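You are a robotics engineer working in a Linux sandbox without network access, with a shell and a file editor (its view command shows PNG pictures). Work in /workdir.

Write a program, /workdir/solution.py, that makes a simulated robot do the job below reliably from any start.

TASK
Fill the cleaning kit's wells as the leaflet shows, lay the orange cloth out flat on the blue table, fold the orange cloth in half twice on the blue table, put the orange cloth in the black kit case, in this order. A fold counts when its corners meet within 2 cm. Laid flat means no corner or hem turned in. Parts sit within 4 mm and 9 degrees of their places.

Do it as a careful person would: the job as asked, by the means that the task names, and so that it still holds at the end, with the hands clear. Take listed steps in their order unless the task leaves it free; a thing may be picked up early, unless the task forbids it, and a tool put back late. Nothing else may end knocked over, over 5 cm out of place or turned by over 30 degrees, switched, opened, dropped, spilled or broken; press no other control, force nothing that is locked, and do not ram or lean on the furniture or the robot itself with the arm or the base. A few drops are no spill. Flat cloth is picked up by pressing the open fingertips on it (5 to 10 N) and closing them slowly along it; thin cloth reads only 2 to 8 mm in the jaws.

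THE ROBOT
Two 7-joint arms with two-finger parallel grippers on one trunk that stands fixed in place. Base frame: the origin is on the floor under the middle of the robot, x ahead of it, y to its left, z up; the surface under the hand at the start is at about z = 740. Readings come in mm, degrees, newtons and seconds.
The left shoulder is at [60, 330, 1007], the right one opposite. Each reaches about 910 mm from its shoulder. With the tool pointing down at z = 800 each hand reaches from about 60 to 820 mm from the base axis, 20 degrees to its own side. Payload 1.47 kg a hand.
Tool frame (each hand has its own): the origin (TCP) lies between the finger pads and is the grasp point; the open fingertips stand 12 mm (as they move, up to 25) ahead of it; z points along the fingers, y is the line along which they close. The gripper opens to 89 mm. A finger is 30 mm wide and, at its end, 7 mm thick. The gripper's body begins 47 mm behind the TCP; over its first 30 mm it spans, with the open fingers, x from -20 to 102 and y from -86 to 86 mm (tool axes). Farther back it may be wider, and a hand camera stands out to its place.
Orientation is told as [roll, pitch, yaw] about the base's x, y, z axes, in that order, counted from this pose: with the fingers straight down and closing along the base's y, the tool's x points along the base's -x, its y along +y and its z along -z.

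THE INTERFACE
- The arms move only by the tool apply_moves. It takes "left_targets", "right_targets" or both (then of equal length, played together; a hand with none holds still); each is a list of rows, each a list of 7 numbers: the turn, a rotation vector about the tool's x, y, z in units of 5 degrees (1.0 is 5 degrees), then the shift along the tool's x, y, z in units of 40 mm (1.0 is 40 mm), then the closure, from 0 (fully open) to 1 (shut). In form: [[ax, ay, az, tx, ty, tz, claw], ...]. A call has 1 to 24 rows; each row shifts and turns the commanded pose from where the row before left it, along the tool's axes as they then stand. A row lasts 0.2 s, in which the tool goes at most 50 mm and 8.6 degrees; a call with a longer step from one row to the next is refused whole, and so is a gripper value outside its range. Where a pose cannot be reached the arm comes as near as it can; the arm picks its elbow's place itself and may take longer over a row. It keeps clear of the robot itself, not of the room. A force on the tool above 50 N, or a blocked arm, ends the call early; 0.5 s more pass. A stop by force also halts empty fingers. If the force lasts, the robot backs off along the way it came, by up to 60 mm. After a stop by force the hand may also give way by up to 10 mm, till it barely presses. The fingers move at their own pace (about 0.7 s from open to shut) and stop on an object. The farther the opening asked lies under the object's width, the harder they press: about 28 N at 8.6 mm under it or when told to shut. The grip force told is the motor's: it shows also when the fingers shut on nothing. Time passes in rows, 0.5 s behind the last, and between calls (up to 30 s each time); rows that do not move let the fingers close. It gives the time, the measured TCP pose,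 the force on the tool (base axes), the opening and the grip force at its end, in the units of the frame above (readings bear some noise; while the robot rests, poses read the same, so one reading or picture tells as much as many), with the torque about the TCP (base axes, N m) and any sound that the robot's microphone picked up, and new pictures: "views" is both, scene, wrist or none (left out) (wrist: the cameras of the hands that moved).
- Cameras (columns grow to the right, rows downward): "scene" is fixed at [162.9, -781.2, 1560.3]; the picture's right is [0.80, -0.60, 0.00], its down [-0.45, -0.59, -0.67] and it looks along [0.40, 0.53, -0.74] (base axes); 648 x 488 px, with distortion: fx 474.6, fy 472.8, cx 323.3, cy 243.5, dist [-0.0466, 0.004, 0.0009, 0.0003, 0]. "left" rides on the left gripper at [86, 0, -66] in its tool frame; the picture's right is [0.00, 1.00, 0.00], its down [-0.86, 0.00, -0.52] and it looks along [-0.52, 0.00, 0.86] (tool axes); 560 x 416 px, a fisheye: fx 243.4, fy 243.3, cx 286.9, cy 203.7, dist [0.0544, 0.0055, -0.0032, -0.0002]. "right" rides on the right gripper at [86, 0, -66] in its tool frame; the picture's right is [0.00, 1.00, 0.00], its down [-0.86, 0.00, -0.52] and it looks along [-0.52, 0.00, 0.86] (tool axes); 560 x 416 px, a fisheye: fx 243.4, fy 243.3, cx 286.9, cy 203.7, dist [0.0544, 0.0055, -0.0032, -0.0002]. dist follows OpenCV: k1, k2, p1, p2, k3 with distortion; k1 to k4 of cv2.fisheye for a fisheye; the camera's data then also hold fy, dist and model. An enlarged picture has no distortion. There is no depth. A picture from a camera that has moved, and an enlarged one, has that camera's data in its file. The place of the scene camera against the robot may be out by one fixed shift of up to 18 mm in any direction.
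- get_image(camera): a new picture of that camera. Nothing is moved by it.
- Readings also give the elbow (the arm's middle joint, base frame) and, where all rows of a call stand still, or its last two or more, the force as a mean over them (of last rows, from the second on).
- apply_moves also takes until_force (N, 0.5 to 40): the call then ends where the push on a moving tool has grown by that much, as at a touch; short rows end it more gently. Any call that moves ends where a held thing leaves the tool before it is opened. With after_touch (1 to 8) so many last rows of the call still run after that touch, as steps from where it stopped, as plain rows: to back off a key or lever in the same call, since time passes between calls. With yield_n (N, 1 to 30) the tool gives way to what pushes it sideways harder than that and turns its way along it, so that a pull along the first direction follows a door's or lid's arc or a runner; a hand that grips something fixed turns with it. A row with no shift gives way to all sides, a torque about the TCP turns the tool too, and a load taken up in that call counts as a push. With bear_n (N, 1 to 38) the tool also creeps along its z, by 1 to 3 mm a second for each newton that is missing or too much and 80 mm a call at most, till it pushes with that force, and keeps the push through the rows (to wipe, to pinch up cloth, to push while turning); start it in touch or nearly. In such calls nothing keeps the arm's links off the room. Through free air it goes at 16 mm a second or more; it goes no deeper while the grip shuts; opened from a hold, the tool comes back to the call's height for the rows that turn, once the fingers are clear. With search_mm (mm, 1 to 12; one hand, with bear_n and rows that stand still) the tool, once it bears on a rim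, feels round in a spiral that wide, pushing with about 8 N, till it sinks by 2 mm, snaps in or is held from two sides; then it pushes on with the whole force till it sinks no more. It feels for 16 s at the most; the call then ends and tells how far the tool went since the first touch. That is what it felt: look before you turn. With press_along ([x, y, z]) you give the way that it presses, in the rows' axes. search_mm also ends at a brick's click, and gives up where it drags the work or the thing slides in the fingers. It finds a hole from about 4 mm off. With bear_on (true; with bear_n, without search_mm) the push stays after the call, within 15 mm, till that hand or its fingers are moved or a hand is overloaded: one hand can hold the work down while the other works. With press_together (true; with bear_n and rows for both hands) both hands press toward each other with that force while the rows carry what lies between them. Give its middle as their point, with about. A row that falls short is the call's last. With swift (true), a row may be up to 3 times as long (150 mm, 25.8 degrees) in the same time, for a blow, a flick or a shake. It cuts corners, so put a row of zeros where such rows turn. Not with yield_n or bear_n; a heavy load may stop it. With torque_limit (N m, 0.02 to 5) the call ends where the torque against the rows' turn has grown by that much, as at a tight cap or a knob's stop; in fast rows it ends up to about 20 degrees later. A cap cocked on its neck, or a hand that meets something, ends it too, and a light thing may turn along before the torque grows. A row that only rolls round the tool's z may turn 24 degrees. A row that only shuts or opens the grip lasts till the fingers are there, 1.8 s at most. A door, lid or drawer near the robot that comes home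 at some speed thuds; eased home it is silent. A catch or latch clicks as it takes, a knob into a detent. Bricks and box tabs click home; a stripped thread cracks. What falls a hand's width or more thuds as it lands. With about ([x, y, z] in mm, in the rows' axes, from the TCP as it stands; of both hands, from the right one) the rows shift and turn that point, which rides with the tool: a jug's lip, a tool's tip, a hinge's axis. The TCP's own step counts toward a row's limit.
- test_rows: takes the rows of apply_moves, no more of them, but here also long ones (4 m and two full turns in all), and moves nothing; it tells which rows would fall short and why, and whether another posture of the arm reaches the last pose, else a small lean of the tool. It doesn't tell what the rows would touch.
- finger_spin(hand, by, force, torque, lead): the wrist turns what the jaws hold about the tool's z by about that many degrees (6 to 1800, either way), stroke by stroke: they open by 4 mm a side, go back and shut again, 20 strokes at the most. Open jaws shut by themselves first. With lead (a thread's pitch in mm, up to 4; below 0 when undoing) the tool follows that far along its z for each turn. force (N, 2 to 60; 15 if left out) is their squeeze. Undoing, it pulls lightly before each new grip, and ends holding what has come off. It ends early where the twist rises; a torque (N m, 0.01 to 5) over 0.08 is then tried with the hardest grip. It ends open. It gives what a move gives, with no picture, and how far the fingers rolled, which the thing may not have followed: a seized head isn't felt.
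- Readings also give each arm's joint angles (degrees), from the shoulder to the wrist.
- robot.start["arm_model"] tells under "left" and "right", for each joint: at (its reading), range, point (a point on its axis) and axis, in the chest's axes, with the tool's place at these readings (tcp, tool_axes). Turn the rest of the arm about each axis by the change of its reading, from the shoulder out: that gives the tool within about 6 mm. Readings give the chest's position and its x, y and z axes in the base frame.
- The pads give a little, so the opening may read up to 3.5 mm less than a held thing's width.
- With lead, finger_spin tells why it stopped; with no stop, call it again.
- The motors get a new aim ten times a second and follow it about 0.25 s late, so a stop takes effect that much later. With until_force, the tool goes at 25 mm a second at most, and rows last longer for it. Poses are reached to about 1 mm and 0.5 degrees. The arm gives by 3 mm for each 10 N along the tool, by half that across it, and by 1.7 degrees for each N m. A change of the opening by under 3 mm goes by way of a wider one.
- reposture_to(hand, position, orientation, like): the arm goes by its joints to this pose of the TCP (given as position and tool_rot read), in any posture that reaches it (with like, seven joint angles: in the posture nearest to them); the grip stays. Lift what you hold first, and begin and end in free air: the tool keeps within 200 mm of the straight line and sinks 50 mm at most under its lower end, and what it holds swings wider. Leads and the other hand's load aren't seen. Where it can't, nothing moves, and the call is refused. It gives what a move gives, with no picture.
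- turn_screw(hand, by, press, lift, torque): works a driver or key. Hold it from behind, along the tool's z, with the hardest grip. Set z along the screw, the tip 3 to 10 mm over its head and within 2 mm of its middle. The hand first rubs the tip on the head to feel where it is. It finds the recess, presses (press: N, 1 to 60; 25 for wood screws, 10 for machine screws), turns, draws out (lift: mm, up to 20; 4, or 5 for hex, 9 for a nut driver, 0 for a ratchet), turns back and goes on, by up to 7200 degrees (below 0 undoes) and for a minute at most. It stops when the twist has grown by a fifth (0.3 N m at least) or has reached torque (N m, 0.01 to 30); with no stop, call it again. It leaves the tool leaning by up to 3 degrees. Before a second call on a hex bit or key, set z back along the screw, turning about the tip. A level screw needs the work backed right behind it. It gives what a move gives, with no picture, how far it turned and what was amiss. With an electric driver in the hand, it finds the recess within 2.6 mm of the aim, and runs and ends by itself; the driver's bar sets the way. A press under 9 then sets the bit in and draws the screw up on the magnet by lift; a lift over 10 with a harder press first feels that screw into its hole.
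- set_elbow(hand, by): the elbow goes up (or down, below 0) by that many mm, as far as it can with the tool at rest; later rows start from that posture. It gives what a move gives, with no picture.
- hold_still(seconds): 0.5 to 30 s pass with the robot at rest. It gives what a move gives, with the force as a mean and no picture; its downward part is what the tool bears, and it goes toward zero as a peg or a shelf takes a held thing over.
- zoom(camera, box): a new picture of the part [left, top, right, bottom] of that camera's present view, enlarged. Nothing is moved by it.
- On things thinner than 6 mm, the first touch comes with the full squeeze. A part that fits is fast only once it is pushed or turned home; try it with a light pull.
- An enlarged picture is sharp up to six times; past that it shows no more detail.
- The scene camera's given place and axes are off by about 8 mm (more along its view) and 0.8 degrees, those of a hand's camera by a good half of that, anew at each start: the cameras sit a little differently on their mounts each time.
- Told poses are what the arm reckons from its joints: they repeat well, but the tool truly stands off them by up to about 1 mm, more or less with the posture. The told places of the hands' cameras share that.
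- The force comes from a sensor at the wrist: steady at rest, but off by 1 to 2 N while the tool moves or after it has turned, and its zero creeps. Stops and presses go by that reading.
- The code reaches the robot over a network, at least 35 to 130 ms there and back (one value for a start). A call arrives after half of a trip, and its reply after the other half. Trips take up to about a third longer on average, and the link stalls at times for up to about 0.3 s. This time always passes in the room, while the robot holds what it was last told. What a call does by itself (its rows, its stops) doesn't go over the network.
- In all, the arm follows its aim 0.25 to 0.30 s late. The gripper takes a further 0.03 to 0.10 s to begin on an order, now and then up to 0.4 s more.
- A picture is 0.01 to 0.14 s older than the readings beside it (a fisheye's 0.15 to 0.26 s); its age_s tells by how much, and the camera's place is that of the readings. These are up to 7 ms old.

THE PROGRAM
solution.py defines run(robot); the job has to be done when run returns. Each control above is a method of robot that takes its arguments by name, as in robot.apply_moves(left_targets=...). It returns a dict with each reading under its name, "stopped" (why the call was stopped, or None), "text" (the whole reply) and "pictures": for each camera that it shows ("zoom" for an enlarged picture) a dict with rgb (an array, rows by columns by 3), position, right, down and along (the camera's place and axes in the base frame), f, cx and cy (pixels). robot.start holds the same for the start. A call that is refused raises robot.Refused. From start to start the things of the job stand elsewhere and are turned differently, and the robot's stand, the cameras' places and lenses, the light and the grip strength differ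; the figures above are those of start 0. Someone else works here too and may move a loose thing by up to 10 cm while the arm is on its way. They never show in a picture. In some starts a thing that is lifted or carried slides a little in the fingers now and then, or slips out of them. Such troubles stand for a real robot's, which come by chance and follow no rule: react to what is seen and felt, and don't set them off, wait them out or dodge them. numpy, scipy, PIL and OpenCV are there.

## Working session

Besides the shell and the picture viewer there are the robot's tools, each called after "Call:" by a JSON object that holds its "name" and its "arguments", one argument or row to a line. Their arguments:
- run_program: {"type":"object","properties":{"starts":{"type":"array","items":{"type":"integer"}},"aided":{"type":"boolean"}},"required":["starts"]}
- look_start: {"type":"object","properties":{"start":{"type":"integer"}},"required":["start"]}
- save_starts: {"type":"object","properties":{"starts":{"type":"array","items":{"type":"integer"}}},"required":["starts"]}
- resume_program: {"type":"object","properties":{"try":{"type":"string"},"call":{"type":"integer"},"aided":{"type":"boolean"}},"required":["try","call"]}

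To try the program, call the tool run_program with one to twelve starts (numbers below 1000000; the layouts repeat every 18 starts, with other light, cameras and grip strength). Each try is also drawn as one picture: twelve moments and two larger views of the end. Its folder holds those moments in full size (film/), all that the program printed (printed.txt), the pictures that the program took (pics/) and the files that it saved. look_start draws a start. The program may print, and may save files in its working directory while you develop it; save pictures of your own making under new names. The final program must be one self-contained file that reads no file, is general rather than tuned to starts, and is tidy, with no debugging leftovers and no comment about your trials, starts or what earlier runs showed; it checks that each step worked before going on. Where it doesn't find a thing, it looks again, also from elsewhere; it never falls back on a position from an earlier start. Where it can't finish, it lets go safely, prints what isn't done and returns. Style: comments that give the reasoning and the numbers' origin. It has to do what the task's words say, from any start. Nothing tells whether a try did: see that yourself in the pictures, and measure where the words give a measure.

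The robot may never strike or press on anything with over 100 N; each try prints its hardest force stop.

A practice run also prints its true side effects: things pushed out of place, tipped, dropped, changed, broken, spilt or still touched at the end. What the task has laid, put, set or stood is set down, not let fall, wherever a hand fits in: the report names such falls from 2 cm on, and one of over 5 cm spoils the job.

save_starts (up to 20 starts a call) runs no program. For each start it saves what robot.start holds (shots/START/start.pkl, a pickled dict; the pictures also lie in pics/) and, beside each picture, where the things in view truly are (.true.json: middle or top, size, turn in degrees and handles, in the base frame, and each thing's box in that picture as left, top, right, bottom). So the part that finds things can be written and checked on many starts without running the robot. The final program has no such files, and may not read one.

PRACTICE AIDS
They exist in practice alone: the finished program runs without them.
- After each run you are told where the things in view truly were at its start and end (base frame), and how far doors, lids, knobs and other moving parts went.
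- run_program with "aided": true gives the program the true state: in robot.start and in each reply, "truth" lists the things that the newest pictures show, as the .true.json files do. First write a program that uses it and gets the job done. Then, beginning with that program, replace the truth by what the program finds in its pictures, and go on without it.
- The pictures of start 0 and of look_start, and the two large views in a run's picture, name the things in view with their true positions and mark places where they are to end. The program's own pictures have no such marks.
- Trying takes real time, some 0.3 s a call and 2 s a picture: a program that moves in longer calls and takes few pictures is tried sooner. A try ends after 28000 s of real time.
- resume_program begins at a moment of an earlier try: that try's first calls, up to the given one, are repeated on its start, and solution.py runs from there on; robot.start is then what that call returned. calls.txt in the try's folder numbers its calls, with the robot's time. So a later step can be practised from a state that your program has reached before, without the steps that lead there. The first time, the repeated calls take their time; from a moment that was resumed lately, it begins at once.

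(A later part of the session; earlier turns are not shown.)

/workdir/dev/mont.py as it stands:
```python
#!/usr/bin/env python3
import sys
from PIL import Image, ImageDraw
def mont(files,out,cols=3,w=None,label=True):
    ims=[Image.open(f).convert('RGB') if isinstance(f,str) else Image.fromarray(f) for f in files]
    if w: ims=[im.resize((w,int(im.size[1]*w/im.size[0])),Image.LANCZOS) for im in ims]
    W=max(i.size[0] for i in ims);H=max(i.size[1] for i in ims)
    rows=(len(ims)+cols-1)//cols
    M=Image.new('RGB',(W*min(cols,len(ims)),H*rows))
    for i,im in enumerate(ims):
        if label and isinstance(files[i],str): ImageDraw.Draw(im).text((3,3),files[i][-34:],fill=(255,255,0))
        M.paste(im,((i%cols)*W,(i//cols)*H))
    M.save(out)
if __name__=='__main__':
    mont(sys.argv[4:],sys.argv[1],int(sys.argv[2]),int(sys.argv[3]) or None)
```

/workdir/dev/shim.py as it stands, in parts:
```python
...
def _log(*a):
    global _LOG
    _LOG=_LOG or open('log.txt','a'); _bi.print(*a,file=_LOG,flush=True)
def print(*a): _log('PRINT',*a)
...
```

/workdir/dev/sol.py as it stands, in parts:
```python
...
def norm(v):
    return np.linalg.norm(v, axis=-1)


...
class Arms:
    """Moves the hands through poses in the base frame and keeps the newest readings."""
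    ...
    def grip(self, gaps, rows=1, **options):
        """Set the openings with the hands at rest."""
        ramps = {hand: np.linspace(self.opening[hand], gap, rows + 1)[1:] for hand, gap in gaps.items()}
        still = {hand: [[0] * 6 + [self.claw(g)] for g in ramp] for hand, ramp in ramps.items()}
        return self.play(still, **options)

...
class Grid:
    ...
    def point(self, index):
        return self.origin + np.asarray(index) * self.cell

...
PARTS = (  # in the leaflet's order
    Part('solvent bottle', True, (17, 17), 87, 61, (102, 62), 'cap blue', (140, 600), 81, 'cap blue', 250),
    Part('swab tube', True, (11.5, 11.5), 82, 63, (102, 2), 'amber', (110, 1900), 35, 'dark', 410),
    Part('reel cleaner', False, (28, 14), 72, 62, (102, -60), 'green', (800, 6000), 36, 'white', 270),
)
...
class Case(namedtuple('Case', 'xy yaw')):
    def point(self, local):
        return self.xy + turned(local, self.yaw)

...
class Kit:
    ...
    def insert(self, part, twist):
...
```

Call:
{"name": "run_program", "arguments": {
  "starts": [0,2,4,6,7,8,9,10,11,14,15,16],
  "aided": true
}}

```text
start 0: the program ran to its end; ended at 937 s after 528 calls; force stops 0; side effects: none; picture: runs/036_start0/film.png
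truly, at the start (base frame, mm): solvent bottle middle [653.0, -310.0, 784.0], turned 165.0 degrees; swab tube middle [674.0, -152.0, 781.0], turned 86.0 degrees; reel cleaner middle [671.0, -207.0, 776.0], turned -148.0 degrees; orange cloth middle [622.0, 219.0, 757.0], its own corners [[572.0, 295.0, 746.0], [615.0, 216.0, 741.0], [558.0, 186.0, 757.0], [682.0, 321.0, 741.0]], 26% lying open; blue table top [680.0, 50.0, 740.0], turned -90.0 degrees; black kit case top [490.0, -204.0, 744.0], turned -90.0 degrees; black kit case middle [490.0, -240.0, 755.0], turned -90.0 degrees
truly, at the end (base frame, mm): solvent bottle middle [550.0, -345.0, 787.0], turned -166.0 degrees; swab tube middle [492.0, -345.0, 785.0], turned 176.0 degrees; reel cleaner middle [429.0, -344.0, 780.0], turned -90.0 degrees; orange cloth middle [496.0, -195.0, 753.0], its own corners [[426.0, -130.0, 751.0], [424.0, -140.0, 750.0], [429.0, -119.0, 745.0], [424.0, -125.0, 752.0]], 24% lying open; blue table top [680.0, 50.0, 740.0], turned -90.0 degrees; black kit case top [490.0, -205.0, 744.0], turned -90.0 degrees; black kit case middle [490.0, -242.0, 755.0], turned -90.0 degrees

start 2: the program ran to its end; ended at 438 s after 276 calls; force stops 0; side effects: none; picture: runs/036_start2/film.png
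truly, at the start (base frame, mm): solvent bottle middle [680.0, -24.0, 784.0], turned 11.0 degrees; swab tube middle [710.0, -333.0, 781.0], turned -45.0 degrees; reel cleaner middle [627.0, -67.0, 776.0], turned 90.0 degrees; orange cloth middle [570.0, 229.0, 762.0], its own corners [[528.0, 309.0, 748.0], [550.0, 232.0, 742.0], [522.0, 230.0, 758.0], [668.0, 296.0, 741.0]], 24% lying open; blue table top [680.0, 100.0, 740.0], turned -90.0 degrees; black kit case top [490.0, -154.0, 744.0], turned -90.0 degrees; black kit case middle [490.0, -190.0, 755.0], turned -90.0 degrees; leaflet middle [875.0, -181.0, 873.0], turned -91.0 degrees
truly, at the end (base frame, mm): solvent bottle middle [552.0, -291.0, 787.0], turned -18.0 degrees; swab tube middle [493.0, -290.0, 785.0], turned 15.0 degrees; reel cleaner middle [430.0, -291.0, 780.0], turned -91.0 degrees; orange cloth middle [455.0, 212.0, 741.0], its own corners [[320.0, 347.0, 716.0], [593.0, 366.0, 741.0], [609.0, 72.0, 747.0], [318.0, 58.0, 751.0]], 97% lying open; blue table top [680.0, 100.0, 740.0], turned -90.0 degrees; black kit case top [491.0, -153.0, 744.0], turned -90.0 degrees; black kit case middle [490.0, -190.0, 755.0], turned -90.0 degrees

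start 4: the program ran to its end; ended at 514 s after 265 calls; force stops 0; side effects: none; picture: runs/036_start4/film.png
truly, at the start (base frame, mm): solvent bottle middle [627.0, 14.0, 784.0], turned 64.0 degrees; swab tube middle [694.0, -134.0, 781.0], turned -88.0 degrees; reel cleaner middle [501.0, -49.0, 776.0], turned -50.0 degrees; orange cloth middle [490.0, 271.0, 760.0], its own corners [[418.0, 324.0, 754.0], [483.0, 266.0, 741.0], [466.0, 242.0, 796.0], [532.0, 374.0, 741.0]], 28% lying open; blue table top [630.0, 50.0, 740.0], turned -90.0 degrees; black kit case top [440.0, -204.0, 744.0], turned -90.0 degrees
truly, at the end (base frame, mm): solvent bottle middle [501.0, -342.0, 787.0], turned 65.0 degrees; swab tube middle [442.0, -343.0, 785.0], turned 1.0 degrees; reel cleaner middle [379.0, -343.0, 780.0], turned -91.0 degrees; orange cloth middle [441.0, -186.0, 753.0], its own corners [[374.0, -116.0, 749.0], [380.0, -113.0, 745.0], [371.0, -131.0, 752.0], [376.0, -125.0, 757.0]], 24% lying open; blue table top [630.0, 50.0, 740.0], turned -90.0 degrees; black kit case top [440.0, -204.0, 744.0], turned -90.0 degrees; black kit case middle [440.0, -241.0, 755.0], turned -90.0 degrees

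start 6: the program ran to its end; ended at 774 s after 437 calls; force stops 0; side effects: none; picture: runs/036_start6/film.png
truly, at the start (base frame, mm): solvent bottle middle [772.0, -178.0, 784.0], turned -80.0 degrees; swab tube middle [632.0, -241.0, 781.0], turned -50.0 degrees; reel cleaner middle [650.0, -147.0, 776.0], turned -125.0 degrees; orange cloth middle [637.0, 254.0, 761.0], its own corners [[560.0, 306.0, 745.0], [633.0, 255.0, 741.0], [591.0, 197.0, 751.0], [675.0, 352.0, 741.0]], 26% lying open; blue table top [680.0, 50.0, 740.0], turned -90.0 degrees; black kit case top [490.0, -204.0, 744.0], turned -90.0 degrees
truly, at the end (base frame, mm): solvent bottle middle [553.0, -343.0, 787.0], turned 12.0 degrees; swab tube middle [492.0, -342.0, 785.0], turned -80.0 degrees; reel cleaner middle [430.0, -342.0, 780.0], turned 90.0 degrees; orange cloth middle [525.0, 109.0, 754.0], its own corners [[552.0, -3.0, 741.0], [478.0, 160.0, 765.0], [595.0, 36.0, 744.0], [559.0, 239.0, 752.0]], 32% lying open; blue table top [680.0, 50.0, 740.0], turned -90.0 degrees; black kit case top [490.0, -204.0, 744.0], turned -90.0 degrees; black kit case middle [490.0, -240.0, 755.0], turned -90.0 degrees

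start 7: the program ran to its end; ended at 788 s after 432 calls; force stops 0; side effects: none; picture: runs/036_start7/film.png
truly, at the start (base frame, mm): solvent bottle middle [596.0, -453.0, 784.0], turned -128.0 degrees; swab tube middle [600.0, -164.0, 781.0], turned -80.0 degrees; reel cleaner middle [660.0, -323.0, 776.0], turned -153.0 degrees; orange cloth middle [560.0, 223.0, 760.0], its own corners [[465.0, 248.0, 745.0], [535.0, 204.0, 743.0], [538.0, 180.0, 763.0], [597.0, 333.0, 741.0]], 28% lying open; blue table top [630.0, 0.0, 740.0], turned -90.0 degrees; black kit case top [440.0, -254.0, 744.0], turned -90.0 degrees; black kit case middle [440.0, -290.0, 755.0], turned -90.0 degrees; leaflet middle [827.0, -327.0, 873.0], turned -97.0 degrees
truly, at the end (base frame, mm): solvent bottle middle [502.0, -392.0, 787.0], turned -128.0 degrees; swab tube middle [443.0, -393.0, 785.0], turned -79.0 degrees; reel cleaner middle [380.0, -392.0, 780.0], turned 90.0 degrees; orange cloth middle [407.0, 223.0, 742.0], its own corners [[552.0, 80.0, 744.0], [553.0, 360.0, 752.0], [264.0, 369.0, 732.0], [292.0, 94.0, 741.0]], 95% lying open; blue table top [630.0, 0.0, 740.0], turned -90.0 degrees; black kit case top [440.0, -254.0, 744.0], turned -90.0 degrees; black kit case middle [440.0, -290.0, 755.0], turned -90.0 degrees

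start 8: the program ran to its end; ended at 481 s after 242 calls; force stops 0; side effects: none; picture: runs/036_start8/film.png
truly, at the start (base frame, mm): solvent bottle middle [619.0, -145.0, 784.0], turned -22.0 degrees; swab tube middle [497.0, 12.0, 781.0], turned 122.0 degrees; reel cleaner middle [627.0, -321.0, 776.0], turned -85.0 degrees; orange cloth middle [477.0, 284.0, 760.0], its own corners [[394.0, 337.0, 751.0], [457.0, 282.0, 741.0], [451.0, 176.0, 742.0], [566.0, 378.0, 741.0]], 30% lying open; blue table top [580.0, 50.0, 740.0], turned -90.0 degrees; black kit case top [390.0, -204.0, 744.0], turned -90.0 degrees; black kit case middle [390.0, -240.0, 755.0], turned -90.0 degrees; leaflet middle [783.0, -254.0, 873.0], turned -94.0 degrees
truly, at the end (base frame, mm): solvent bottle middle [452.0, -343.0, 787.0], turned -79.0 degrees; swab tube middle [393.0, -343.0, 785.0], turned 125.0 degrees; reel cleaner middle [330.0, -343.0, 780.0], turned -91.0 degrees; orange cloth middle [401.0, -194.0, 755.0], its own corners [[326.0, -134.0, 751.0], [328.0, -132.0, 745.0], [329.0, -134.0, 753.0], [331.0, -128.0, 752.0]], 24% lying open; blue table top [580.0, 50.0, 740.0], turned -90.0 degrees; black kit case top [390.0, -205.0, 744.0], turned -90.0 degrees; black kit case middle [390.0, -242.0, 755.0], turned -90.0 degrees

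start 9: the program ran to its end; ended at 320 s after 185 calls; force stops 0; side effects: none; picture: runs/036_start9/film.png
truly, at the start (base frame, mm): solvent bottle middle [554.0, -192.0, 784.0], turned -25.0 degrees; swab tube middle [607.0, -64.0, 781.0], turned 113.0 degrees; reel cleaner middle [578.0, 102.0, 776.0], turned 12.0 degrees; orange cloth middle [485.0, 337.0, 759.0], its own corners [[421.0, 406.0, 751.0], [480.0, 346.0, 741.0], [425.0, 300.0, 745.0], [563.0, 425.0, 741.0]], 27% lying open; blue table top [580.0, 150.0, 740.0], turned -90.0 degrees; black kit case top [390.0, -104.0, 744.0], turned -90.0 degrees
truly, at the end (base frame, mm): solvent bottle middle [452.0, -242.0, 787.0], turned -70.0 degrees; swab tube middle [392.0, -242.0, 785.0], turned 38.0 degrees; reel cleaner middle [330.0, -243.0, 780.0], turned -90.0 degrees; orange cloth middle [354.0, 268.0, 741.0], its own corners [[218.0, 402.0, 717.0], [489.0, 423.0, 741.0], [508.0, 129.0, 747.0], [220.0, 118.0, 755.0]], 97% lying open; blue table top [580.0, 150.0, 740.0], turned -90.0 degrees; black kit case top [390.0, -104.0, 744.0], turned -90.0 degrees; black kit case middle [390.0, -140.0, 755.0], turned -90.0 degrees

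start 10: the program ran to its end; ended at 421 s after 239 calls; force stops 0; side effects: none; picture: runs/036_start10/film.png
truly, at the start (base frame, mm): solvent bottle middle [618.0, -240.0, 784.0], turned 92.0 degrees; swab tube middle [561.0, -54.0, 781.0], turned 76.0 degrees; reel cleaner middle [547.0, -149.0, 776.0], turned -161.0 degrees; orange cloth middle [464.0, 319.0, 763.0], its own corners [[417.0, 395.0, 748.0], [450.0, 317.0, 741.0], [405.0, 286.0, 741.0], [548.0, 385.0, 741.0]], 24% lying open; blue table top [580.0, 150.0, 740.0], turned -90.0 degrees; black kit case top [390.0, -104.0, 744.0], turned -90.0 degrees
truly, at the end (base frame, mm): solvent bottle middle [453.0, -241.0, 787.0], turned 141.0 degrees; swab tube middle [393.0, -243.0, 785.0], turned 47.0 degrees; reel cleaner middle [330.0, -241.0, 780.0], turned 90.0 degrees; orange cloth middle [356.0, 246.0, 744.0], its own corners [[253.0, 96.0, 741.0], [467.0, 98.0, 754.0], [506.0, 383.0, 742.0], [228.0, 376.0, 741.0]], 87% lying open; blue table top [580.0, 150.0, 740.0], turned -90.0 degrees; black kit case top [390.0, -104.0, 744.0], turned -90.0 degrees; black kit case middle [390.0, -140.0, 755.0], turned -90.0 degrees

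start 11: the program ran to its end; ended at 356 s after 215 calls; force stops 0; side effects: none; picture: runs/036_start11/film.png
truly, at the start (base frame, mm): solvent bottle middle [543.0, 54.0, 784.0], turned -87.0 degrees; swab tube middle [616.0, 94.0, 781.0], turned -34.0 degrees; reel cleaner middle [638.0, -83.0, 776.0], turned -155.0 degrees; orange cloth middle [465.0, 390.0, 759.0], its own corners [[398.0, 460.0, 741.0], [461.0, 399.0, 741.0], [403.0, 354.0, 751.0], [546.0, 485.0, 741.0]], 26% lying open; blue table top [580.0, 150.0, 740.0], turned -90.0 degrees; black kit case top [407.0, -246.0, 744.0], turned 1.0 degrees; black kit case middle [444.0, -245.0, 755.0], turned 1.0 degrees
truly, at the end (base frame, mm): solvent bottle middle [546.0, -180.0, 787.0], turned -83.0 degrees; swab tube middle [546.0, -242.0, 785.0], turned -57.0 degrees; reel cleaner middle [548.0, -303.0, 780.0], turned -179.0 degrees; orange cloth middle [353.0, 268.0, 740.0], its own corners [[219.0, 407.0, 718.0], [489.0, 423.0, 741.0], [507.0, 129.0, 747.0], [214.0, 119.0, 753.0]], 97% lying open; blue table top [580.0, 150.0, 740.0], turned -90.0 degrees; black kit case top [409.0, -245.0, 744.0], turned 1.0 degrees; black kit case middle [445.0, -245.0, 755.0], turned 1.0 degrees

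start 14: the program ran to its end; ended at 293 s after 174 calls; force stops 0; side effects: none; picture: runs/036_start14/film.png
truly, at the start (base frame, mm): solvent bottle middle [670.0, -225.0, 784.0], turned 81.0 degrees; swab tube middle [745.0, -282.0, 781.0], turned 89.0 degrees; reel cleaner middle [709.0, -60.0, 776.0], turned 85.0 degrees; orange cloth middle [613.0, 298.0, 757.0], its own corners [[538.0, 363.0, 743.0], [600.0, 293.0, 741.0], [645.0, 152.0, 741.0], [683.0, 409.0, 741.0]], 36% lying open; blue table top [680.0, 50.0, 740.0], turned -90.0 degrees; black kit case top [490.0, -204.0, 744.0], turned -90.0 degrees
truly, at the end (base frame, mm): solvent bottle middle [550.0, -342.0, 787.0], turned 80.0 degrees; swab tube middle [490.0, -341.0, 785.0], turned 177.0 degrees; reel cleaner middle [428.0, -340.0, 780.0], turned -90.0 degrees; orange cloth middle [447.0, 226.0, 740.0], its own corners [[321.0, 348.0, 699.0], [572.0, 388.0, 741.0], [610.0, 99.0, 747.0], [321.0, 67.0, 755.0]], 94% lying open; blue table top [680.0, 50.0, 740.0], turned -90.0 degrees; black kit case top [489.0, -202.0, 744.0], turned -90.0 degrees; black kit case middle [489.0, -238.0, 755.0], turned -90.0 degrees

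start 15: the program ran to its end; ended at 476 s after 292 calls; force stops 0; side effects: none; picture: runs/036_start15/film.png
truly, at the start (base frame, mm): solvent bottle middle [651.0, -373.0, 784.0], turned -66.0 degrees; swab tube middle [660.0, -215.0, 781.0], turned 159.0 degrees; reel cleaner middle [512.0, -27.0, 776.0], turned 172.0 degrees; orange cloth middle [497.0, 243.0, 765.0], its own corners [[446.0, 314.0, 750.0], [461.0, 257.0, 741.0], [423.0, 211.0, 742.0], [597.0, 302.0, 741.0]], 22% lying open; blue table top [630.0, 50.0, 740.0], turned -90.0 degrees; black kit case top [440.0, -204.0, 744.0], turned -90.0 degrees
truly, at the end (base frame, mm): solvent bottle middle [503.0, -343.0, 787.0], turned -67.0 degrees; swab tube middle [442.0, -342.0, 785.0], turned -141.0 degrees; reel cleaner middle [381.0, -343.0, 780.0], turned 91.0 degrees; orange cloth middle [406.0, 231.0, 741.0], its own corners [[545.0, 83.0, 741.0], [272.0, 95.0, 727.0], [262.0, 380.0, 746.0], [548.0, 369.0, 756.0]], 97% lying open; blue table top [630.0, 50.0, 740.0], turned -90.0 degrees; black kit case top [440.0, -204.0, 744.0], turned -90.0 degrees; black kit case middle [440.0, -240.0, 755.0], turned -90.0 degrees

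start 16: the program ran to its end; ended at 293 s after 177 calls; force stops 0; side effects: none; picture: runs/036_start16/film.png
truly, at the start (base frame, mm): solvent bottle middle [683.0, -159.0, 784.0], turned 16.0 degrees; swab tube middle [627.0, -227.0, 781.0], turned 78.0 degrees; reel cleaner middle [620.0, -50.0, 776.0], turned 174.0 degrees; orange cloth middle [487.0, 211.0, 762.0], its own corners [[408.0, 274.0, 751.0], [480.0, 207.0, 741.0], [445.0, 175.0, 771.0], [528.0, 314.0, 741.0]], 27% lying open; blue table top [630.0, 0.0, 740.0], turned -90.0 degrees; black kit case top [440.0, -254.0, 744.0], turned -90.0 degrees; black kit case middle [440.0, -290.0, 755.0], turned -90.0 degrees; leaflet middle [850.0, -186.0, 873.0], turned -93.0 degrees
truly, at the end (base frame, mm): solvent bottle middle [502.0, -393.0, 787.0], turned 91.0 degrees; swab tube middle [443.0, -392.0, 785.0], turned 80.0 degrees; reel cleaner middle [380.0, -393.0, 780.0], turned 90.0 degrees; orange cloth middle [404.0, 241.0, 740.0], its own corners [[264.0, 377.0, 715.0], [543.0, 394.0, 741.0], [556.0, 99.0, 744.0], [266.0, 97.0, 756.0]], 96% lying open; blue table top [630.0, 0.0, 740.0], turned -90.0 degrees; black kit case top [440.0, -254.0, 744.0], turned -90.0 degrees; black kit case middle [440.0, -290.0, 755.0], turned -90.0 degrees
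```

```bash
cd /workdir && dev/S 036; dev/G 036 | cut -d'|' -f2 | paste -s -d'|'
```

```text
036/0 937s one@115: 0.60 | two@137: 0.97 l18,11,8,0 z1,1,6,13 | smooth@158: 0.97 l15,0,11,1 z1,1,6,13 | <the cloth did not follow the hand to the edge> | edge@176: 0.92 l14,-2,11,1 z-40,1,6,10 | smooth@235: 0.92 l13,-3,10,1 z-39,1,6,11 | <the cloth did not follow the hand to the edge> | edge@259: 0.85 | slide@299: 0.83 | two@312: 0.98 l5,0,19,2 z1,1,9,13 | smooth@338: 0.99 l4,1,21,1 z1,1,9,13 | edge@350: 0.99 l3,3,5,18 z15,8,1,1 | smooth@382: 0.99 l2,3,6,14 z15,19,1,1 | once@395: s299,149,299,148 0-1(12,-3,-1) 3-2(-3,3,12) | again@454: s152,149,148,146 1(2,-10,1) 3(1,2,1) 2(-5,4,9) MAX 18 | stow@485: s145,161,151,134 1(-5,-21,5) 0(-3,-11,6) 3(-5,-6,7) MAX 22
036/2 438s <reel cleaner: it did not go into its well> | <reel cleaner: stopped in row 5 (right hand): the held thing left the tool; the commanded pose is now the measu> | one@176: 0.52 | two@199: 1.02 l3,9,2,1 z1,1,7,11 | smooth@226: 1.02 l4,5,2,1 z1,1,7,11 | !!the cloth did not follow the hand to the edge ¦
036/4 514s one@97: 0.71 | two@120: 1.00 l4,6,3,2 z1,1,6,9 | once@147: s297,147,300,150 0-1(0,-2,8) 3-2(1,0,1) | again@191: s152,147,149,149 3(0,2,1) 0(-3,2,3) 1(-6,-1,16) MAX 17 | stow@234: s125,157,157,143 0(-6,-3,4) 2(-9,-18,7) 3(-4,-12,12) MAX 21
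036/6 774s one@92: 0.54 | <stopped in row 3 (right hand): the held thing left the tool; the commanded pose is now > | two@114: 0.96 l17,3,10,1 z1,1,6,21 | smooth@136: 0.96 l15,4,7,0 z1,1,6,17 | <the cloth did not follow the hand to the edge> | edge@154: 0.95 l13,0,14,1 z-19,1,6,17 | smooth@221: 0.95 l13,1,14,1 z-19,1,6,14 | <the cloth did not follow the hand to the edge> | edge@239: 0.90 l13,1,11,1 z-53,1,6,5 | smooth@287: 0.90 l13,1,12,1 z-53,1,6,5 | <the cloth did not follow the hand to the edge> | edge@305: 0.84 | slide@345: 0.75 | slide@358: 0.79 | one@371: 0.51 | one@389: 0.30 | one@407: 0.50 | !!the cloth does not lie flat ¦
036/7 788s <swab tube: stopped in row 3 (right hand): the held thing left the tool; the commanded pose is now the measured> | one@125: 0.48 | one@143: 0.24 | one@161: 0.51 | two@178: 0.95 l23,8,11,4 z9,8,1,1 | slide@205: 0.67 | slide@218: 0.60 | two@230: 0.85 | slide@256: 0.74 | two@268: 0.97 l11,8,20,3 z6,17,1,1 | smooth@294: 0.97 l7,9,21,2 z6,18,1,1 | edge@312: 0.99 l4,5,2,19 z1,1,6,11 | smooth@344: 1.00 l3,5,2,15 z1,1,6,19 | edge@357: 1.01 l2,5,3,1 z4,13,1,1 | !!the cloth did not follow the hand to the edge ¦
036/8 481s one@104: 0.64 | two@126: 1.00 l7,5,3,1 z1,1,1,12 | once@152: s299,150,299,148 0-1(3,1,8) 3-2(3,2,0) | again@180: s151,154,150,148 3(-2,4,1) 0(2,-4,2) 1(-1,-3,13) MAX 14 | stow@211: s132,156,150,132 0(-2,-2,6) 3(3,4,7) 2(1,-2,8) MAX 9
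036/9 320s one@92: 0.46 | two@114: 0.97 l4,7,8,2 z1,1,7,16 | smooth@140: 0.97 l5,6,6,3 z1,1,7,15 | !!the cloth did not follow the hand to the edge ¦
036/10 421s one@98: 0.45 | one@120: 0.30 | one@138: 0.72 | slide@160: 0.70 | two@172: 0.99 l1,12,6,16 z1,15,1,3 | smooth@198: 0.99 l1,12,7,8 z1,14,1,1 | !!the cloth did not follow the hand to the edge ¦
036/11 355s <swab tube: stopped in row 2 (right hand): the held thing left the tool; the commanded pose is now the measured> | one@121: 0.76 | <stopped in row 3 (right hand): the held thing left the tool; the commanded pose is now > | two@143: 0.99 l6,5,9,0 z3,1,7,16 | smooth@170: 1.00 l5,6,7,1 z1,1,7,16 | !!the cloth did not follow the hand to the edge ¦
036/14 293s one@98: 0.63 | two@120: 0.99 l5,6,6,2 z1,1,7,16 | !!the cloth did not follow the hand to the edge ¦
036/15 476s <reel cleaner: it did not go into its well> | one@160: 0.54 | two@182: 0.63 | slide@208: 0.59 | two@220: 0.97 l9,1,12,5 z1,1,8,18 | smooth@241: 0.97 l9,1,12,3 z1,1,8,16 | !!the cloth did not follow the hand to the edge ¦
036/16 293s one@95: 0.67 | two@117: 0.98 l5,4,8,0 z1,1,5,18 | !!the cloth did not follow the hand to the edge ¦
 2.3/2.3 1.6/2.1 3.1/2.3 6.5| | 2.1/2.1 2.3/2.3 4.4| | 1.9/1.9 1.6/1.6| 2.0/2.0 2.8/2.8 4.8| | | | | | 
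```

```bash
cd /workdir && dev/T 036/14 146 174 200 | grep "SHAPE\|slide BEAR"; python3 dev/mont.py pics/a.png 3 520 $(ls runs/036_start14/my/*jpg | tail -4 | head -3);  KEEP='s/\|(solv|swab|black)[^|]*//g' dev/T 036/15 80 110 170 | head -22; grep -h "swab tube: stopped" -B1 runs/036_start{7,11}/log.txt | grep -v "PRINT\|--" | sed -E 's/ J\[[^]]*\]//; s/, /,/g' | cut -c1-240
```

```text
SHAPE area 0.973 0.98 [296,281,297,301] lack [5,3,8,1] K [319,345,723,600,360,741,610,68,747,319,63,755]
156 slide BEAR l[456,218,753][0,0,164] g89.2 F[-1,-3,2] ([320,348,713,589,372,741,610,81,747,320,66,755],0.96)
SHAPE area 0.953 0.96 [297,265,299,305] lack [4,0,12,2] K [319,349,713,588,373,741,610,82,747,319,66,755]
167 slide BEAR l[451,227,754][0,0,166] g88.9 F[-2,-3,1] ([323,348,699,572,388,741,610,99,747,321,67,755],0.94)
SHAPE area 0.929 0.94 [297,249,302,305] lack [5,0,10,2] K [321,348,699,572,388,741,610,99,747,321,67,755]
80 walled_in r[382,-343,829][0,0,90] g27.9 F[-2,0,3][-0.01,0.07,-0.04] |reel c ([381,-344,803],90.0,0)
81 insert r[382,-345,834][0,0,90] g27.9[0.06,0.02,-0.01] |reel c ([381,-345,808],90.0,0)
82 insert {'until_force': 4} r[382,-344,829][0,0,90] g27.9[-0.12,-0.03,-0.01] ['stopped in row 4 (right hand): touch'] |reel c ([381,-344,803],90.0,0)
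83 grip BEAR r[382,-344,829][0,0,90] g27.9 F[-3,4,5][0.01,0.11,-0.1] 
84 walled_in r[386,-344,832][0,0,90] g27.9[-0.05,-0.05,0.01] |reel c ([384,-344,806],90.0,0)
85 walled_in r[379,-344,833][0,0,90] g27.9[-0.07,-0.09,0.01] |reel c ([378,-344,808],90.0,0)
86 walled_in r[382,-344,829][0,0,90] g27.9[-0.02,0.0,0.0] |reel c ([381,-344,803],90.0,0)
87 insert r[383,-344,835][0,0,90] g27.9[-0.02,-0.08,0.0] |reel c ([382,-345,809],90.0,0)
88 insert {'until_force': 4} r[384,-344,830][0,0,90] g27.9[-0.05,0.06,0.0] ['stopped in row 4 (right hand): touch'] |reel c ([383,-344,804],90.0,0)
89 grip BEAR r[385,-344,830][0,0,90] g27.9 F[0,0,4][-0.03,-0.04,0.0] |reel c ([384,-344,804],90.0,0)
90 walled_in r[386,-344,832][0,0,90] g27.9[-0.03,0.0,0.0] |reel c ([385,-344,806],90.0,0)
91 walled_in r[382,-344,834][0,0,90] g27.9[0.03,0.02,0.01] |reel c ([381,-344,809],90.0,0)
92 walled_in r[385,-344,830][0,0,90] g27.9[-0.04,0.02,0.0] |reel c ([384,-344,804],90.0,0)
93 insert r[384,-343,835][0,0,90] g27.9[0.01,0.05,0.01] |reel c ([383,-344,810],90.0,0)
94 insert {'until_force': 4} r[384,-343,830][0,0,90] g27.9[-0.03,0.0,0.0] ['stopped in row 4 (right hand): touch'] |reel c ([383,-344,804],90.0,0)
95 grip BEAR r[385,-343,830][0,0,90] g27.9 F[-1,0,5][0.09,0.02,0.03] |reel c ([384,-344,804],90.0,0)
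96 walled_in r[387,-343,832][0,0,90] g27.9[0.01,-0.03,0.0] |reel c ([386,-344,806],90.0,0)
97 walled_in r[382,-343,835][0,0,90] g27.9[-0.03,-0.03,0.0] |reel c ([381,-344,810],90.0,0)
98 walled_in r[385,-343,830][1,0,90] g27.9[-0.05,-0.01,0.0] |reel c ([384,-343,804],90.0,0)
99 insert r[383,-345,836][0,0,90] g27.9[0.0,-0.01,0.0] |reel c ([383,-346,810],90.0,0)
100 insert {'until_force': 4} r[384,-344,830][0,0,90] g27.9[-0.04,-0.01,0.01] ['stopped in row 4 (right hand): touch'] |reel c ([383,-345,804],90.0,0)
101 grip BEAR r[384,-344,830][0,0,90] g27.9 F[-2,0,7][-0.01,0.16,0.0] 
65 90.9 fill>insert  r[580,-188,922][0,0,-180] g0.0 F[0,-1,1][0.08,0.0,-0.01] ['heard: thud','stopped in row 3 (right hand): the held thing left the tool']  |swab t ([599,-164,781],-79.0,0)
65 98.5 fill>insert  r[617,89,923][0,5,-150] g0.0 F[1,0,1][-0.07,0.07,0.01] ['stopped in row 2 (right hand): the held thing left the tool']  |swab t ([619,96,781],-27.0,0)
```

View /workdir/pics/a.png

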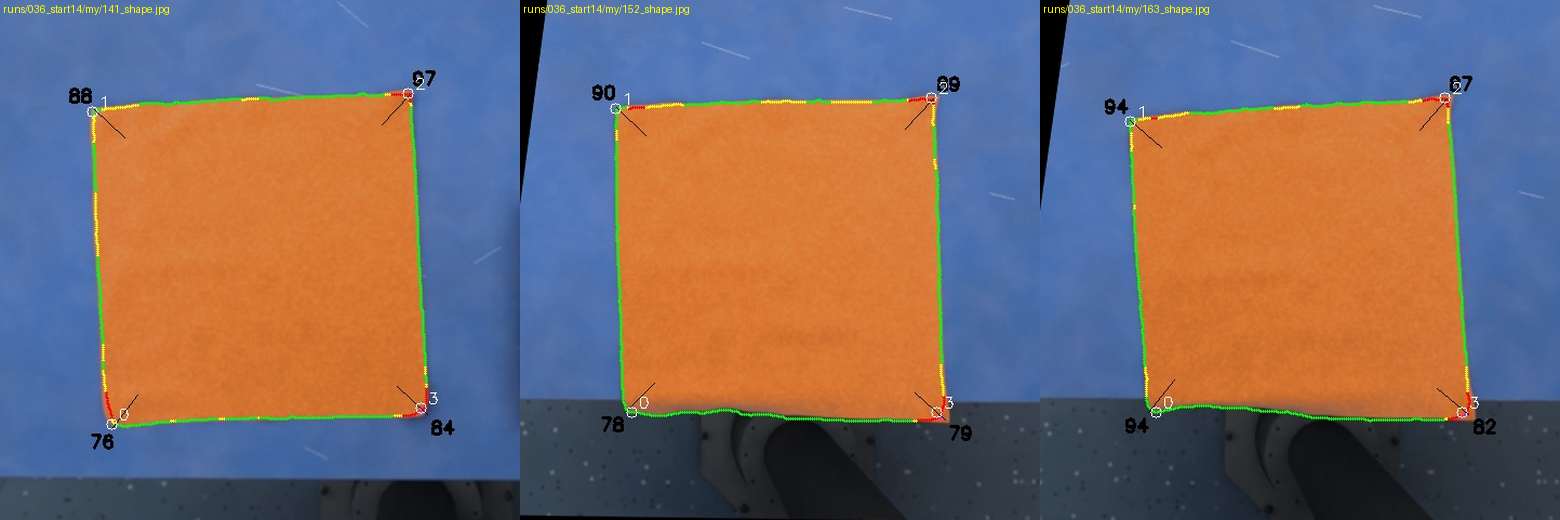

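```bash
cd /workdir; python3 - <<'E'
import glob,re,numpy as np,collections
P=collections.defaultdict(list); R=[]
for d in sorted(glob.glob('runs/03[456]_*')):
    part=None;n=0;K=None;h0=None;S=None
    for l in open(d+'/log.txt'):
        if l.startswith('TOP'): part=l.split()[1]
        if "insert {'until" in l: n+=1
        if n and l.startswith('SURVEY'): P[part].append(n); n=0
        m=re.search(r'\|orange \((\[.*?\])',l) or re.search(r' K (\[.*\])',l)
        if m: K=np.reshape(eval(m.group(1)),(4,3))
        p=re.search(r' l(\[.*?\])(\[.*?\]) g',l)
        if 'overhang>slide>press' in l and h0 is None: K0=K; h0=eval(p.group(1)); y0=eval(p.group(2))[2]
        elif h0 and re.search(r'overhang>slide  l',l):
            dh=np.array(eval(p.group(1)))-h0; a=(eval(p.group(2))[2]-y0+180)%360-180
            if K0[:,2].min()>739 and np.linalg.norm(K[0]-K[2])>350:
                c,s=np.cos(np.radians(a)),np.sin(np.radians(a)); want=(K0[:,:2]-h0[:2])@[[c,s],[-s,c]]+h0[:2]+dh[:2]
                i=sorted(np.argsort(-K[:,0])[:2],key=lambda i:-K[i,1]); R.append(f'{dh[:2]} {a}: {np.round(K[i,:2]-want[i]).astype(int).tolist()}')
            h0=None
for k,v in P.items(): print(k,v)
print('\n'.join(R))
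E
grep -h "^TOP reel" runs/036_*/log.txt | sed 's/.*(\[//' | head -30 | paste -s -d' '; grep -c "straighten" runs/036_*/log.txt | cut -d: -f2 | paste -s -d' '; J='s/x/x/' dev/T 036/8 170 242 330 | grep "carry\|grip" | sed -E 's/\(\[.*//; s/\[-?[0-9]+,-?[0-9]+,-?[0-9]+\] g[0-9.]+//g'
```

```text
solvent [1, 1, 1, 7, 1, 1, 1, 1, 2, 1, 2, 1, 1, 1, 1, 1, 3, 1, 1, 1, 1, 1, 1, 1, 1, 3, 1, 1, 1, 1, 1, 1, 1, 2, 1]
swab [5, 4, 1, 1, 1, 1, 1, 1, 1, 1, 1, 1, 1, 1, 2, 1, 1, 1, 1, 1, 1, 2, 1, 5, 1, 1, 1, 1, 1, 1, 1, 1, 1, 1, 1]
reel [2, 1, 4, 1, 1, 1, 1, 1, 1, 1, 1, 1, 1, 1, 1, 1, 1, 1, 2, 1, 1, 1, 1, 1, 1, 1, 1, 8, 1, 1, 8, 1, 1, 1, 1, 1, 1]
[-62  53] -6: [[3, -1], [4, -1]]
[-57  -7] 5: [[6, -4], [4, 0]]
[-49  -3] 2: [[6, -2], [6, 1]]
[-71 160] -3: [[2, -4], [1, -4]]
[-72 115] -3: [[4, -5], [2, -3]]
[-69 152] 1: [[2, -4], [1, -2]]
[-64 157] 0: [[2, -2], [1, -3]]
[-58  -2] 2: [[4, -2], [3, 1]]
[-55   3] -1: [[4, -1], [6, 3]]
[-68  20] -2: [[-2, 7], [21, 11]]
[-64 113] -4: [[1, -3], [2, -2]]
[-45  90] 0: [[21, -42], [26, -43]]
[-105  106] 15: [[23, -18], [23, -17]]
[-18  15] 2: [[23, -20], [13, -20]]
[-18  16] 1: [[15, -15], [6, -13]]
[-44  58] -1: [[1, -3], [2, -1]]
[-70 140] -3: [[2, -1], [3, 0]]
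[-71  20] -2: [[2, 1], [3, 3]]
[-51  -3] 2: [[5, -2], [4, 2]]
[-65  76] 3: [[3, -1], [4, 0]]
[-67 100] 2: [[5, -6], [1, -5]]
[-50  -6] 2: [[5, -1], [5, 3]]
[-62  36] 2: [[6, -4], [3, -1]]
[-20  -4] -8: [[-1, 7], [5, 3]]
[-66 166] -2: [[4, -4], [1, -4]]
[-76  63] -2: [[1, 1], [4, 1]]
[-73 111] -1: [[2, -4], [-1, -5]]
[-71 138] -2: [[1, -2], [0, -2]]
[-64  20] -2: [[3, -2], [3, 1]]
[-67  84] -2: [[5, -5], [1, -4]]
[-69  79] 0: [[4, -3], [4, -2]]
[-60 145] -2: [[3, -5], [-4, -8]]
[-52   8] 3: [[8, -9], [5, 1]]
[-44  -5] 0: [[3, 0], [6, 5]]
[-70 123] -1: [[3, -6], [-1, -4]]
[-63  25] -2: [[5, -3], [4, -1]]
-0.8, -3.6], 0.2) -0.0, 0.3], -0.4) 1.3, -1.1], -0.2) -2.3, -0.1], 0.3) 0.6, -0.7], 0.2) 1.1, -0.7], -0.9) 0.9, -0.9], -0.5) -1.6, 0.3], 0.1) -2.2, 0.7], 0.3) -1.5, 0.4], -0.0) 1.7, 0.8], -0.1) -1.0, -0.1], -0.5) 0.3, 0.4], -0.1) -0.2, -1.8], -0.3) -1.0, -0.5], 0.1)
10 3 1 1 1 2 3 4 9 10 5 1
183 grip BEAR l[435,262,755] F[-1,1,5] J[10,10,0,148,0,23,-45,1287] 
195 grip l[212,401,760] F[-1,-6,5] J[30,-52,-104,160,-32,61,-30,1179] r[211,275,762] F[0,6,0] J[101,40,-26,110,128,23,-35,1202] 
198 carry l[434,390,844] F[0,-5,0] J[86,-38,-118,128,18,66,78,1223] r[426,270,846] F[1,5,0] J[65,38,-15,99,108,38,82,1205] 
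199 carry l[508,388,770] F[0,-3,0] J[116,-39,-137,119,19,52,137,1210] r[499,268,772] F[1,3,0] J[62,55,-19,80,88,38,160,1133] 
214 grip BEAR l[432,330,756] F[-2,0,6] J[-102,-32,108,145,56,38,48,1246] 
229 grip r[213,274,762] F[-1,1,2] J[71,37,6,106,135,10,-58,1208] 
230 carry r[325,381,994] J[78,34,-14,83,49,29,123,1221] 
231 carry r[455,-135,1002] J[33,26,-18,79,17,114,13,1248] 
232 carry r[471,-266,995] J[33,23,-17,87,-14,110,-29,1257] 
233 carry r[366,-172,834] J[52,19,-11,120,-18,81,34,1267] 
234 carry r[330,-145,775] J[63,23,-13,128,-22,69,64,1257] 
```

```bash
cd /workdir && grep -n "insert {'until" runs/036_start15/log.txt | sed -n 3p | cut -c1-120; grep -n "insert {'until" runs/036_start2/log.txt | cut -c1-100 | sed -n 2,5p; cat > dev/e5.py <<'E'

def run(robot):
    arms=Arms(robot)
    arms.grip({'right':0},rows=4,bear_n=8,search_mm=5)
    _log(arms.state['text'][-600:])
    arms.grip({'right':0},rows=4,bear_n=8,views='scene')
    arms.grip({'right':0},rows=4,bear_n=8,search_mm=5,views='scene')
E
dev/B dev/e5.py
```

```text
55:76 118.9 fill>insert {'until_force': 4} r[381, -343, 829][0, 0, 90] g27.9 F[0, 0, 0][0.02, 0.02, 0.0] J[7, -15, -10, 
39:56 87.8 fill>insert {'until_force': 4} r[490, -292, 806][0, 0, -180] g21.8 F[0, 0, 1][-0.02, 0.06
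56:76 118.8 fill>insert {'until_force': 4} r[430, -291, 829][0, 0, 90] g28.1 F[0, -1, 0][-0.04, 0.07
62:82 126.0 fill>insert {'until_force': 4} r[431, -290, 829][0, 0, 90] g28.1 F[0, 0, 0][0.02, 0.09, 
68:88 133.8 fill>insert {'until_force': 4} r[432, -290, 829][0, 0, 90] g28.1 F[0, 0, 0][0.03, -0.02,
1353 dev/sol.py
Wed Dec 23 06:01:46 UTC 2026
```

Call:
{"name": "resume_program", "arguments": {
  "try": "036_start15",
  "call": 76,
  "aided": true
}}

```text
start 15: the program ran to its end; ended at 132 s after 4 calls; force stops 0; side effects: kit cassette is still touched; picture: runs/037_start15/film.png
truly, at the start (base frame, mm): solvent bottle middle [651.0, -373.0, 784.0], turned -66.0 degrees; swab tube middle [660.0, -215.0, 781.0], turned 159.0 degrees; reel cleaner middle [512.0, -27.0, 776.0], turned 172.0 degrees; orange cloth middle [497.0, 243.0, 765.0], its own corners [[446.0, 314.0, 750.0], [461.0, 257.0, 741.0], [423.0, 211.0, 742.0], [597.0, 302.0, 741.0]], 22% lying open; blue table top [630.0, 50.0, 740.0], turned -90.0 degrees; black kit case top [440.0, -204.0, 744.0], turned -90.0 degrees
truly, at the end (base frame, mm): solvent bottle middle [502.0, -344.0, 787.0], turned -66.0 degrees; swab tube middle [442.0, -344.0, 785.0], turned -140.0 degrees; reel cleaner middle [381.0, -344.0, 780.0], turned 91.0 degrees; orange cloth middle [497.0, 243.0, 765.0], its own corners [[446.0, 314.0, 750.0], [461.0, 257.0, 741.0], [423.0, 211.0, 742.0], [597.0, 302.0, 741.0]], 22% lying open; blue table top [630.0, 50.0, 740.0], turned -90.0 degrees; black kit case top [439.0, -206.0, 744.0], turned -89.0 degrees; black kit case middle [439.0, -242.0, 755.0], turned -89.0 degrees
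```

Call:
{"name": "resume_program", "arguments": {
  "try": "036_start2",
  "call": 76,
  "aided": true
}}

```text
start 2: the program ran to its end; ended at 132 s after 4 calls; force stops 0; side effects: kit cassette is still touched; picture: runs/038_start2/film.png
truly, at the start (base frame, mm): solvent bottle middle [680.0, -24.0, 784.0], turned 11.0 degrees; swab tube middle [710.0, -333.0, 781.0], turned -45.0 degrees; reel cleaner middle [627.0, -67.0, 776.0], turned 90.0 degrees; orange cloth middle [570.0, 229.0, 762.0], its own corners [[528.0, 309.0, 748.0], [550.0, 232.0, 742.0], [522.0, 230.0, 758.0], [668.0, 296.0, 741.0]], 24% lying open; blue table top [680.0, 100.0, 740.0], turned -90.0 degrees; black kit case top [490.0, -154.0, 744.0], turned -90.0 degrees; black kit case middle [490.0, -190.0, 755.0], turned -90.0 degrees; leaflet middle [875.0, -181.0, 873.0], turned -91.0 degrees
truly, at the end (base frame, mm): solvent bottle middle [553.0, -293.0, 787.0], turned -18.0 degrees; swab tube middle [493.0, -292.0, 785.0], turned 15.0 degrees; reel cleaner middle [431.0, -293.0, 780.0], turned 90.0 degrees; orange cloth middle [570.0, 229.0, 762.0], its own corners [[528.0, 309.0, 748.0], [550.0, 232.0, 742.0], [522.0, 230.0, 758.0], [668.0, 296.0, 741.0]], 24% lying open; blue table top [680.0, 100.0, 740.0], turned -90.0 degrees; black kit case top [489.0, -155.0, 744.0], turned -90.0 degrees; black kit case middle [490.0, -191.0, 755.0], turned -90.0 degrees
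```

```bash
cd /workdir; grep -h "^[0-9]" runs/03[78]_*/log.txt | sed -E 's/ J\[[^]]*\]//; s/, /,/g' | cut -c1-420
```

```text
1 120.0 __init__   
2 124.1 grip {'bear_n': 8,'search_mm': 5} r[382,-342,805][1,0,90] g27.9 F[0,0,1] ['the right tool went since the first touch: [0.1,0.2,-22.8]','stopped in row 4 (right hand): it sank and bears again,or is held from two sides']  |reel c ([381,-343,780],90.0,0)
3 125.4 grip {'bear_n': 8} r[382,-342,805][0,0,90] g27.9 F[-3,0,6]  
4 132.0 grip {'bear_n': 8,'search_mm': 5} r[382,-344,806][0,0,91] g27.9 F[0,-2,0] ['the right tool went since the first touch: [-0.4,-1.2,0.1]','stopped in row 4 (right hand): it sank and bears again,or is held from two sides']  |solven ([502,-344,787],-66.0,0) |swab t ([442,-344,785],-140.0,0) |reel c ([381,-344,780],91.0,0) |black  ([439,-242,755],-89.0,0)
1 119.8 __init__   
2 124.0 grip {'bear_n': 8,'search_mm': 5} r[431,-292,805][0,0,90] g28.1 F[0,0,1] ['the right tool went since the first touch: [-0.3,-0.6,-22.8]','stopped in row 4 (right hand): it sank and bears again,or is held from two sides']  |reel c ([431,-291,780],90.0,0)
3 125.4 grip {'bear_n': 8} r[431,-292,805][0,0,90] g28.1 F[-4,0,10]  
4 132.4 grip {'bear_n': 8,'search_mm': 5} r[431,-294,805][0,0,90] g28.1 F[0,0,1] ['the right tool went since the first touch: [-0.3,-2.0,0.1]','stopped in row 4 (right hand): it sank and bears again,or is held from two sides']  |solven ([553,-293,787],-18.0,0) |swab t ([493,-292,785],15.0,0) |reel c ([431,-293,780],90.0,0) |black  ([490,-191,755],-90.0,0)
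```

```bash
cd /workdir; python3 - <<'E'
import glob,re,numpy as np,collections,sys
sys.path.insert(0,'dev'); from sol import *
D=collections.defaultdict(list)
for d in sorted(glob.glob('runs/03[456]_*')):
    for l in open(d+'/log.txt'):
        if l.startswith('SURVEY'):
            m=re.match(r'SURVEY case (\[.*?\]) (\S+) (\{.*\}) (.*)',l); c=Case(np.array(eval(m.group(1))),float(m.group(2))); M=eval(m.group(3))
            for p,s in zip(PARTS,eval(m.group(4))):
                v=M.get(p.name[:4])
                if v is None: D[p.name,'none'].append([0,0,0]); continue
                D[p.name,s].append([*(np.array(v[:2])-c.point(p.well))*s,v[2]-740])
for k in sorted(D,key=str): v=np.array(D[k]); print(k,len(v),np.round(np.percentile(v,[0,5,50,95,100],axis=0).T).astype(int).tolist())
E
```

```text
('reel cleaner', 0) 118 [[0, 0, 0, 0, 0], [0, 0, 0, 0, 0], [34, 37, 44, 48, 71]]
('reel cleaner', 1) 35 [[-3, -2, 0, 0, 1], [-2, -2, 0, 1, 2], [49, 51, 55, 59, 61]]
('solvent bottle', 0) 41 [[0, 0, 0, 0, 0], [0, 0, 0, 0, 0], [74, 75, 80, 83, 84]]
('solvent bottle', 1) 112 [[-3, -2, 0, 1, 2], [-3, -2, 0, 2, 3], [73, 78, 85, 89, 90]]
('swab tube', 0) 78 [[0, 0, 0, 0, 0], [0, 0, 0, 0, 0], [-3, 2, 26, 38, 39]]
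('swab tube', 1) 75 [[-2, -2, 1, 3, 4], [-1, 0, 3, 5, 8], [34, 37, 44, 56, 58]]
```

```bash
cd /workdir && cat > dev/W <<'E'
#!/usr/bin/env python3
# corner offsets through a step (stow, fold_again): W glob step
import sys,glob,re,numpy as np
for d in sorted(sum([glob.glob('/workdir/runs/'+g.replace('/','_start')) for g in sys.argv[2:]],[])):
    on=0;out=[]
    for l in open(d+'/log.txt'):
        w=l.split()
        if l.startswith('STEP') and w[1]!='slide': on=w[1]==sys.argv[1]; order=None
        m=re.search(r'\|orange \((\[.*?\])',l)
        if on and m and re.search('take|carry|withdraw|lay',w[2]) and 'travel' not in w[2] and 'grip' not in w[2]:
            K=np.reshape(eval(m.group(1)),(4,3)); j=lambda v:','.join(map(str,v))
            out.append(w[2].split('>')[-1][0]+f'[{j(K[2]-[0,0,740])}]'+' '.join(j(K[i]-K[2]) for i in (3,0,1)))
    if out: print(d[14:].replace('_start','/'),' | '.join(out))
E
chmod +x dev/W; dev/W stow 036/4 036/0 036/8 035/11 035/0 035/5; python3 dev/mont.py pics/a.png 4 390 $(for r in 036_start4 036_start8 035_start11 035_start0 035_start5 035_start13 035_start3 035_start9; do ls runs/$r/my/*jpg | tail -1; done)
```

```text
035/0 t[306,208,0]3,1,2 5,-6,6 7,-1,15 | t[307,212,19]2,-1,2 4,-5,9 7,-4,10 | c[423,326,261]0,-2,0 1,-11,2 2,-14,0 | c[548,-159,270]3,2,0 7,3,4 10,5,2 | c[565,-265,264]1,2,1 3,6,4 4,8,1 | c[460,-173,98]1,2,0 3,6,2 7,7,0 | c[422,-145,37]1,2,1 4,5,3 8,6,2 | w[425,-151,43]2,2,0 4,7,2 7,11,-2 | w[418,-138,13]1,3,-1 4,11,-3 9,14,-8
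035/11 t[209,270,10]5,-5,5 11,-12,16 16,-13,18 | c[323,385,248]0,-9,2 1,-23,7 2,-29,2 | c[460,-156,257]9,0,4 19,0,9 25,1,5 | c[483,-311,250]6,7,3 13,15,6 15,19,3 | c[378,-221,87]5,7,5 12,14,8 17,16,5 | c[342,-195,27]4,7,6 11,14,11 17,15,10 | w[348,-199,38]6,7,4 11,19,3 14,22,-2 | w[341,-189,13]2,8,3 7,21,-6 13,25,-8
035/5 t[314,200,6]4,-2,2 -7,16,0 -4,11,3 | t[315,205,23]3,-3,4 -8,10,-7 -4,7,-2 | c[421,314,258]0,-7,0 2,12,-5 3,4,-4 | c[563,-168,268]7,2,1 -11,-1,-7 -9,0,-5 | c[575,-259,263]5,6,-1 -10,-8,-6 -9,-5,-4 | c[468,-167,99]5,4,0 -9,-9,-9 -7,-6,-8 | c[429,-141,42]6,4,2 -5,-8,-12 -3,-5,-10 | w[434,-143,45]5,5,0 -7,-7,-10 -6,-3,-10 | w[426,-130,10]3,5,0 -6,-11,-4 -5,-6,-5
036/0 t[321,207,25]-8,1,-6 -6,3,-8 -8,13,-13 | t[319,207,34]-7,1,-5 -5,3,-8 -7,10,-16 | c[424,308,260]0,9,2 -2,10,-2 -3,21,-5 | c[570,-153,272]-4,-1,1 -4,-3,-3 -14,-5,-9 | c[580,-252,265]-1,-3,1 -1,-5,-2 -7,-13,-7 | c[472,-160,100]-2,-2,1 -1,-5,-1 -8,-13,-5 | c[435,-134,44]-3,-1,0 -1,-4,-1 -9,-12,-7 | w[439,-134,44]0,-6,4 0,-9,3 -6,-16,-2 | w[429,-119,5]-5,-6,7 -3,-11,6 -5,-21,5
036/4 t[260,244,7]2,-2,1 -2,-8,15 8,-3,28 | t[264,244,21]5,-2,1 0,-12,14 4,-14,17 | c[373,353,254]-2,-5,-3 1,-13,11 2,-19,10 | c[508,-142,264]5,-1,-2 9,2,12 15,3,12 | c[525,-263,258]3,3,-2 5,7,11 9,12,11 | c[415,-172,94]5,1,0 0,11,11 6,14,10 | c[377,-146,36]5,0,2 -2,12,10 5,14,10 | w[379,-148,46]6,2,6 2,11,5 7,16,2 | w[371,-131,12]5,6,5 3,15,-3 9,18,-7
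036/8 t[216,269,14]3,-3,3 -5,2,0 -1,5,9 | t[217,270,24]2,-3,5 -6,2,2 -2,1,4 | c[322,377,257]1,-5,2 2,2,1 3,-3,0 | c[462,-136,264]6,1,2 -5,2,1 -1,3,1 | c[477,-261,256]4,5,2 -6,-3,2 -3,1,1 | c[372,-168,98]4,5,2 -6,-2,-2 -2,1,-2 | c[334,-141,41]4,4,2 -3,-2,-4 0,1,-3 | w[337,-146,48]4,5,1 -4,-2,-5 -3,4,-8 | w[329,-134,13]2,6,-1 -3,0,-2 -1,2,-8
```

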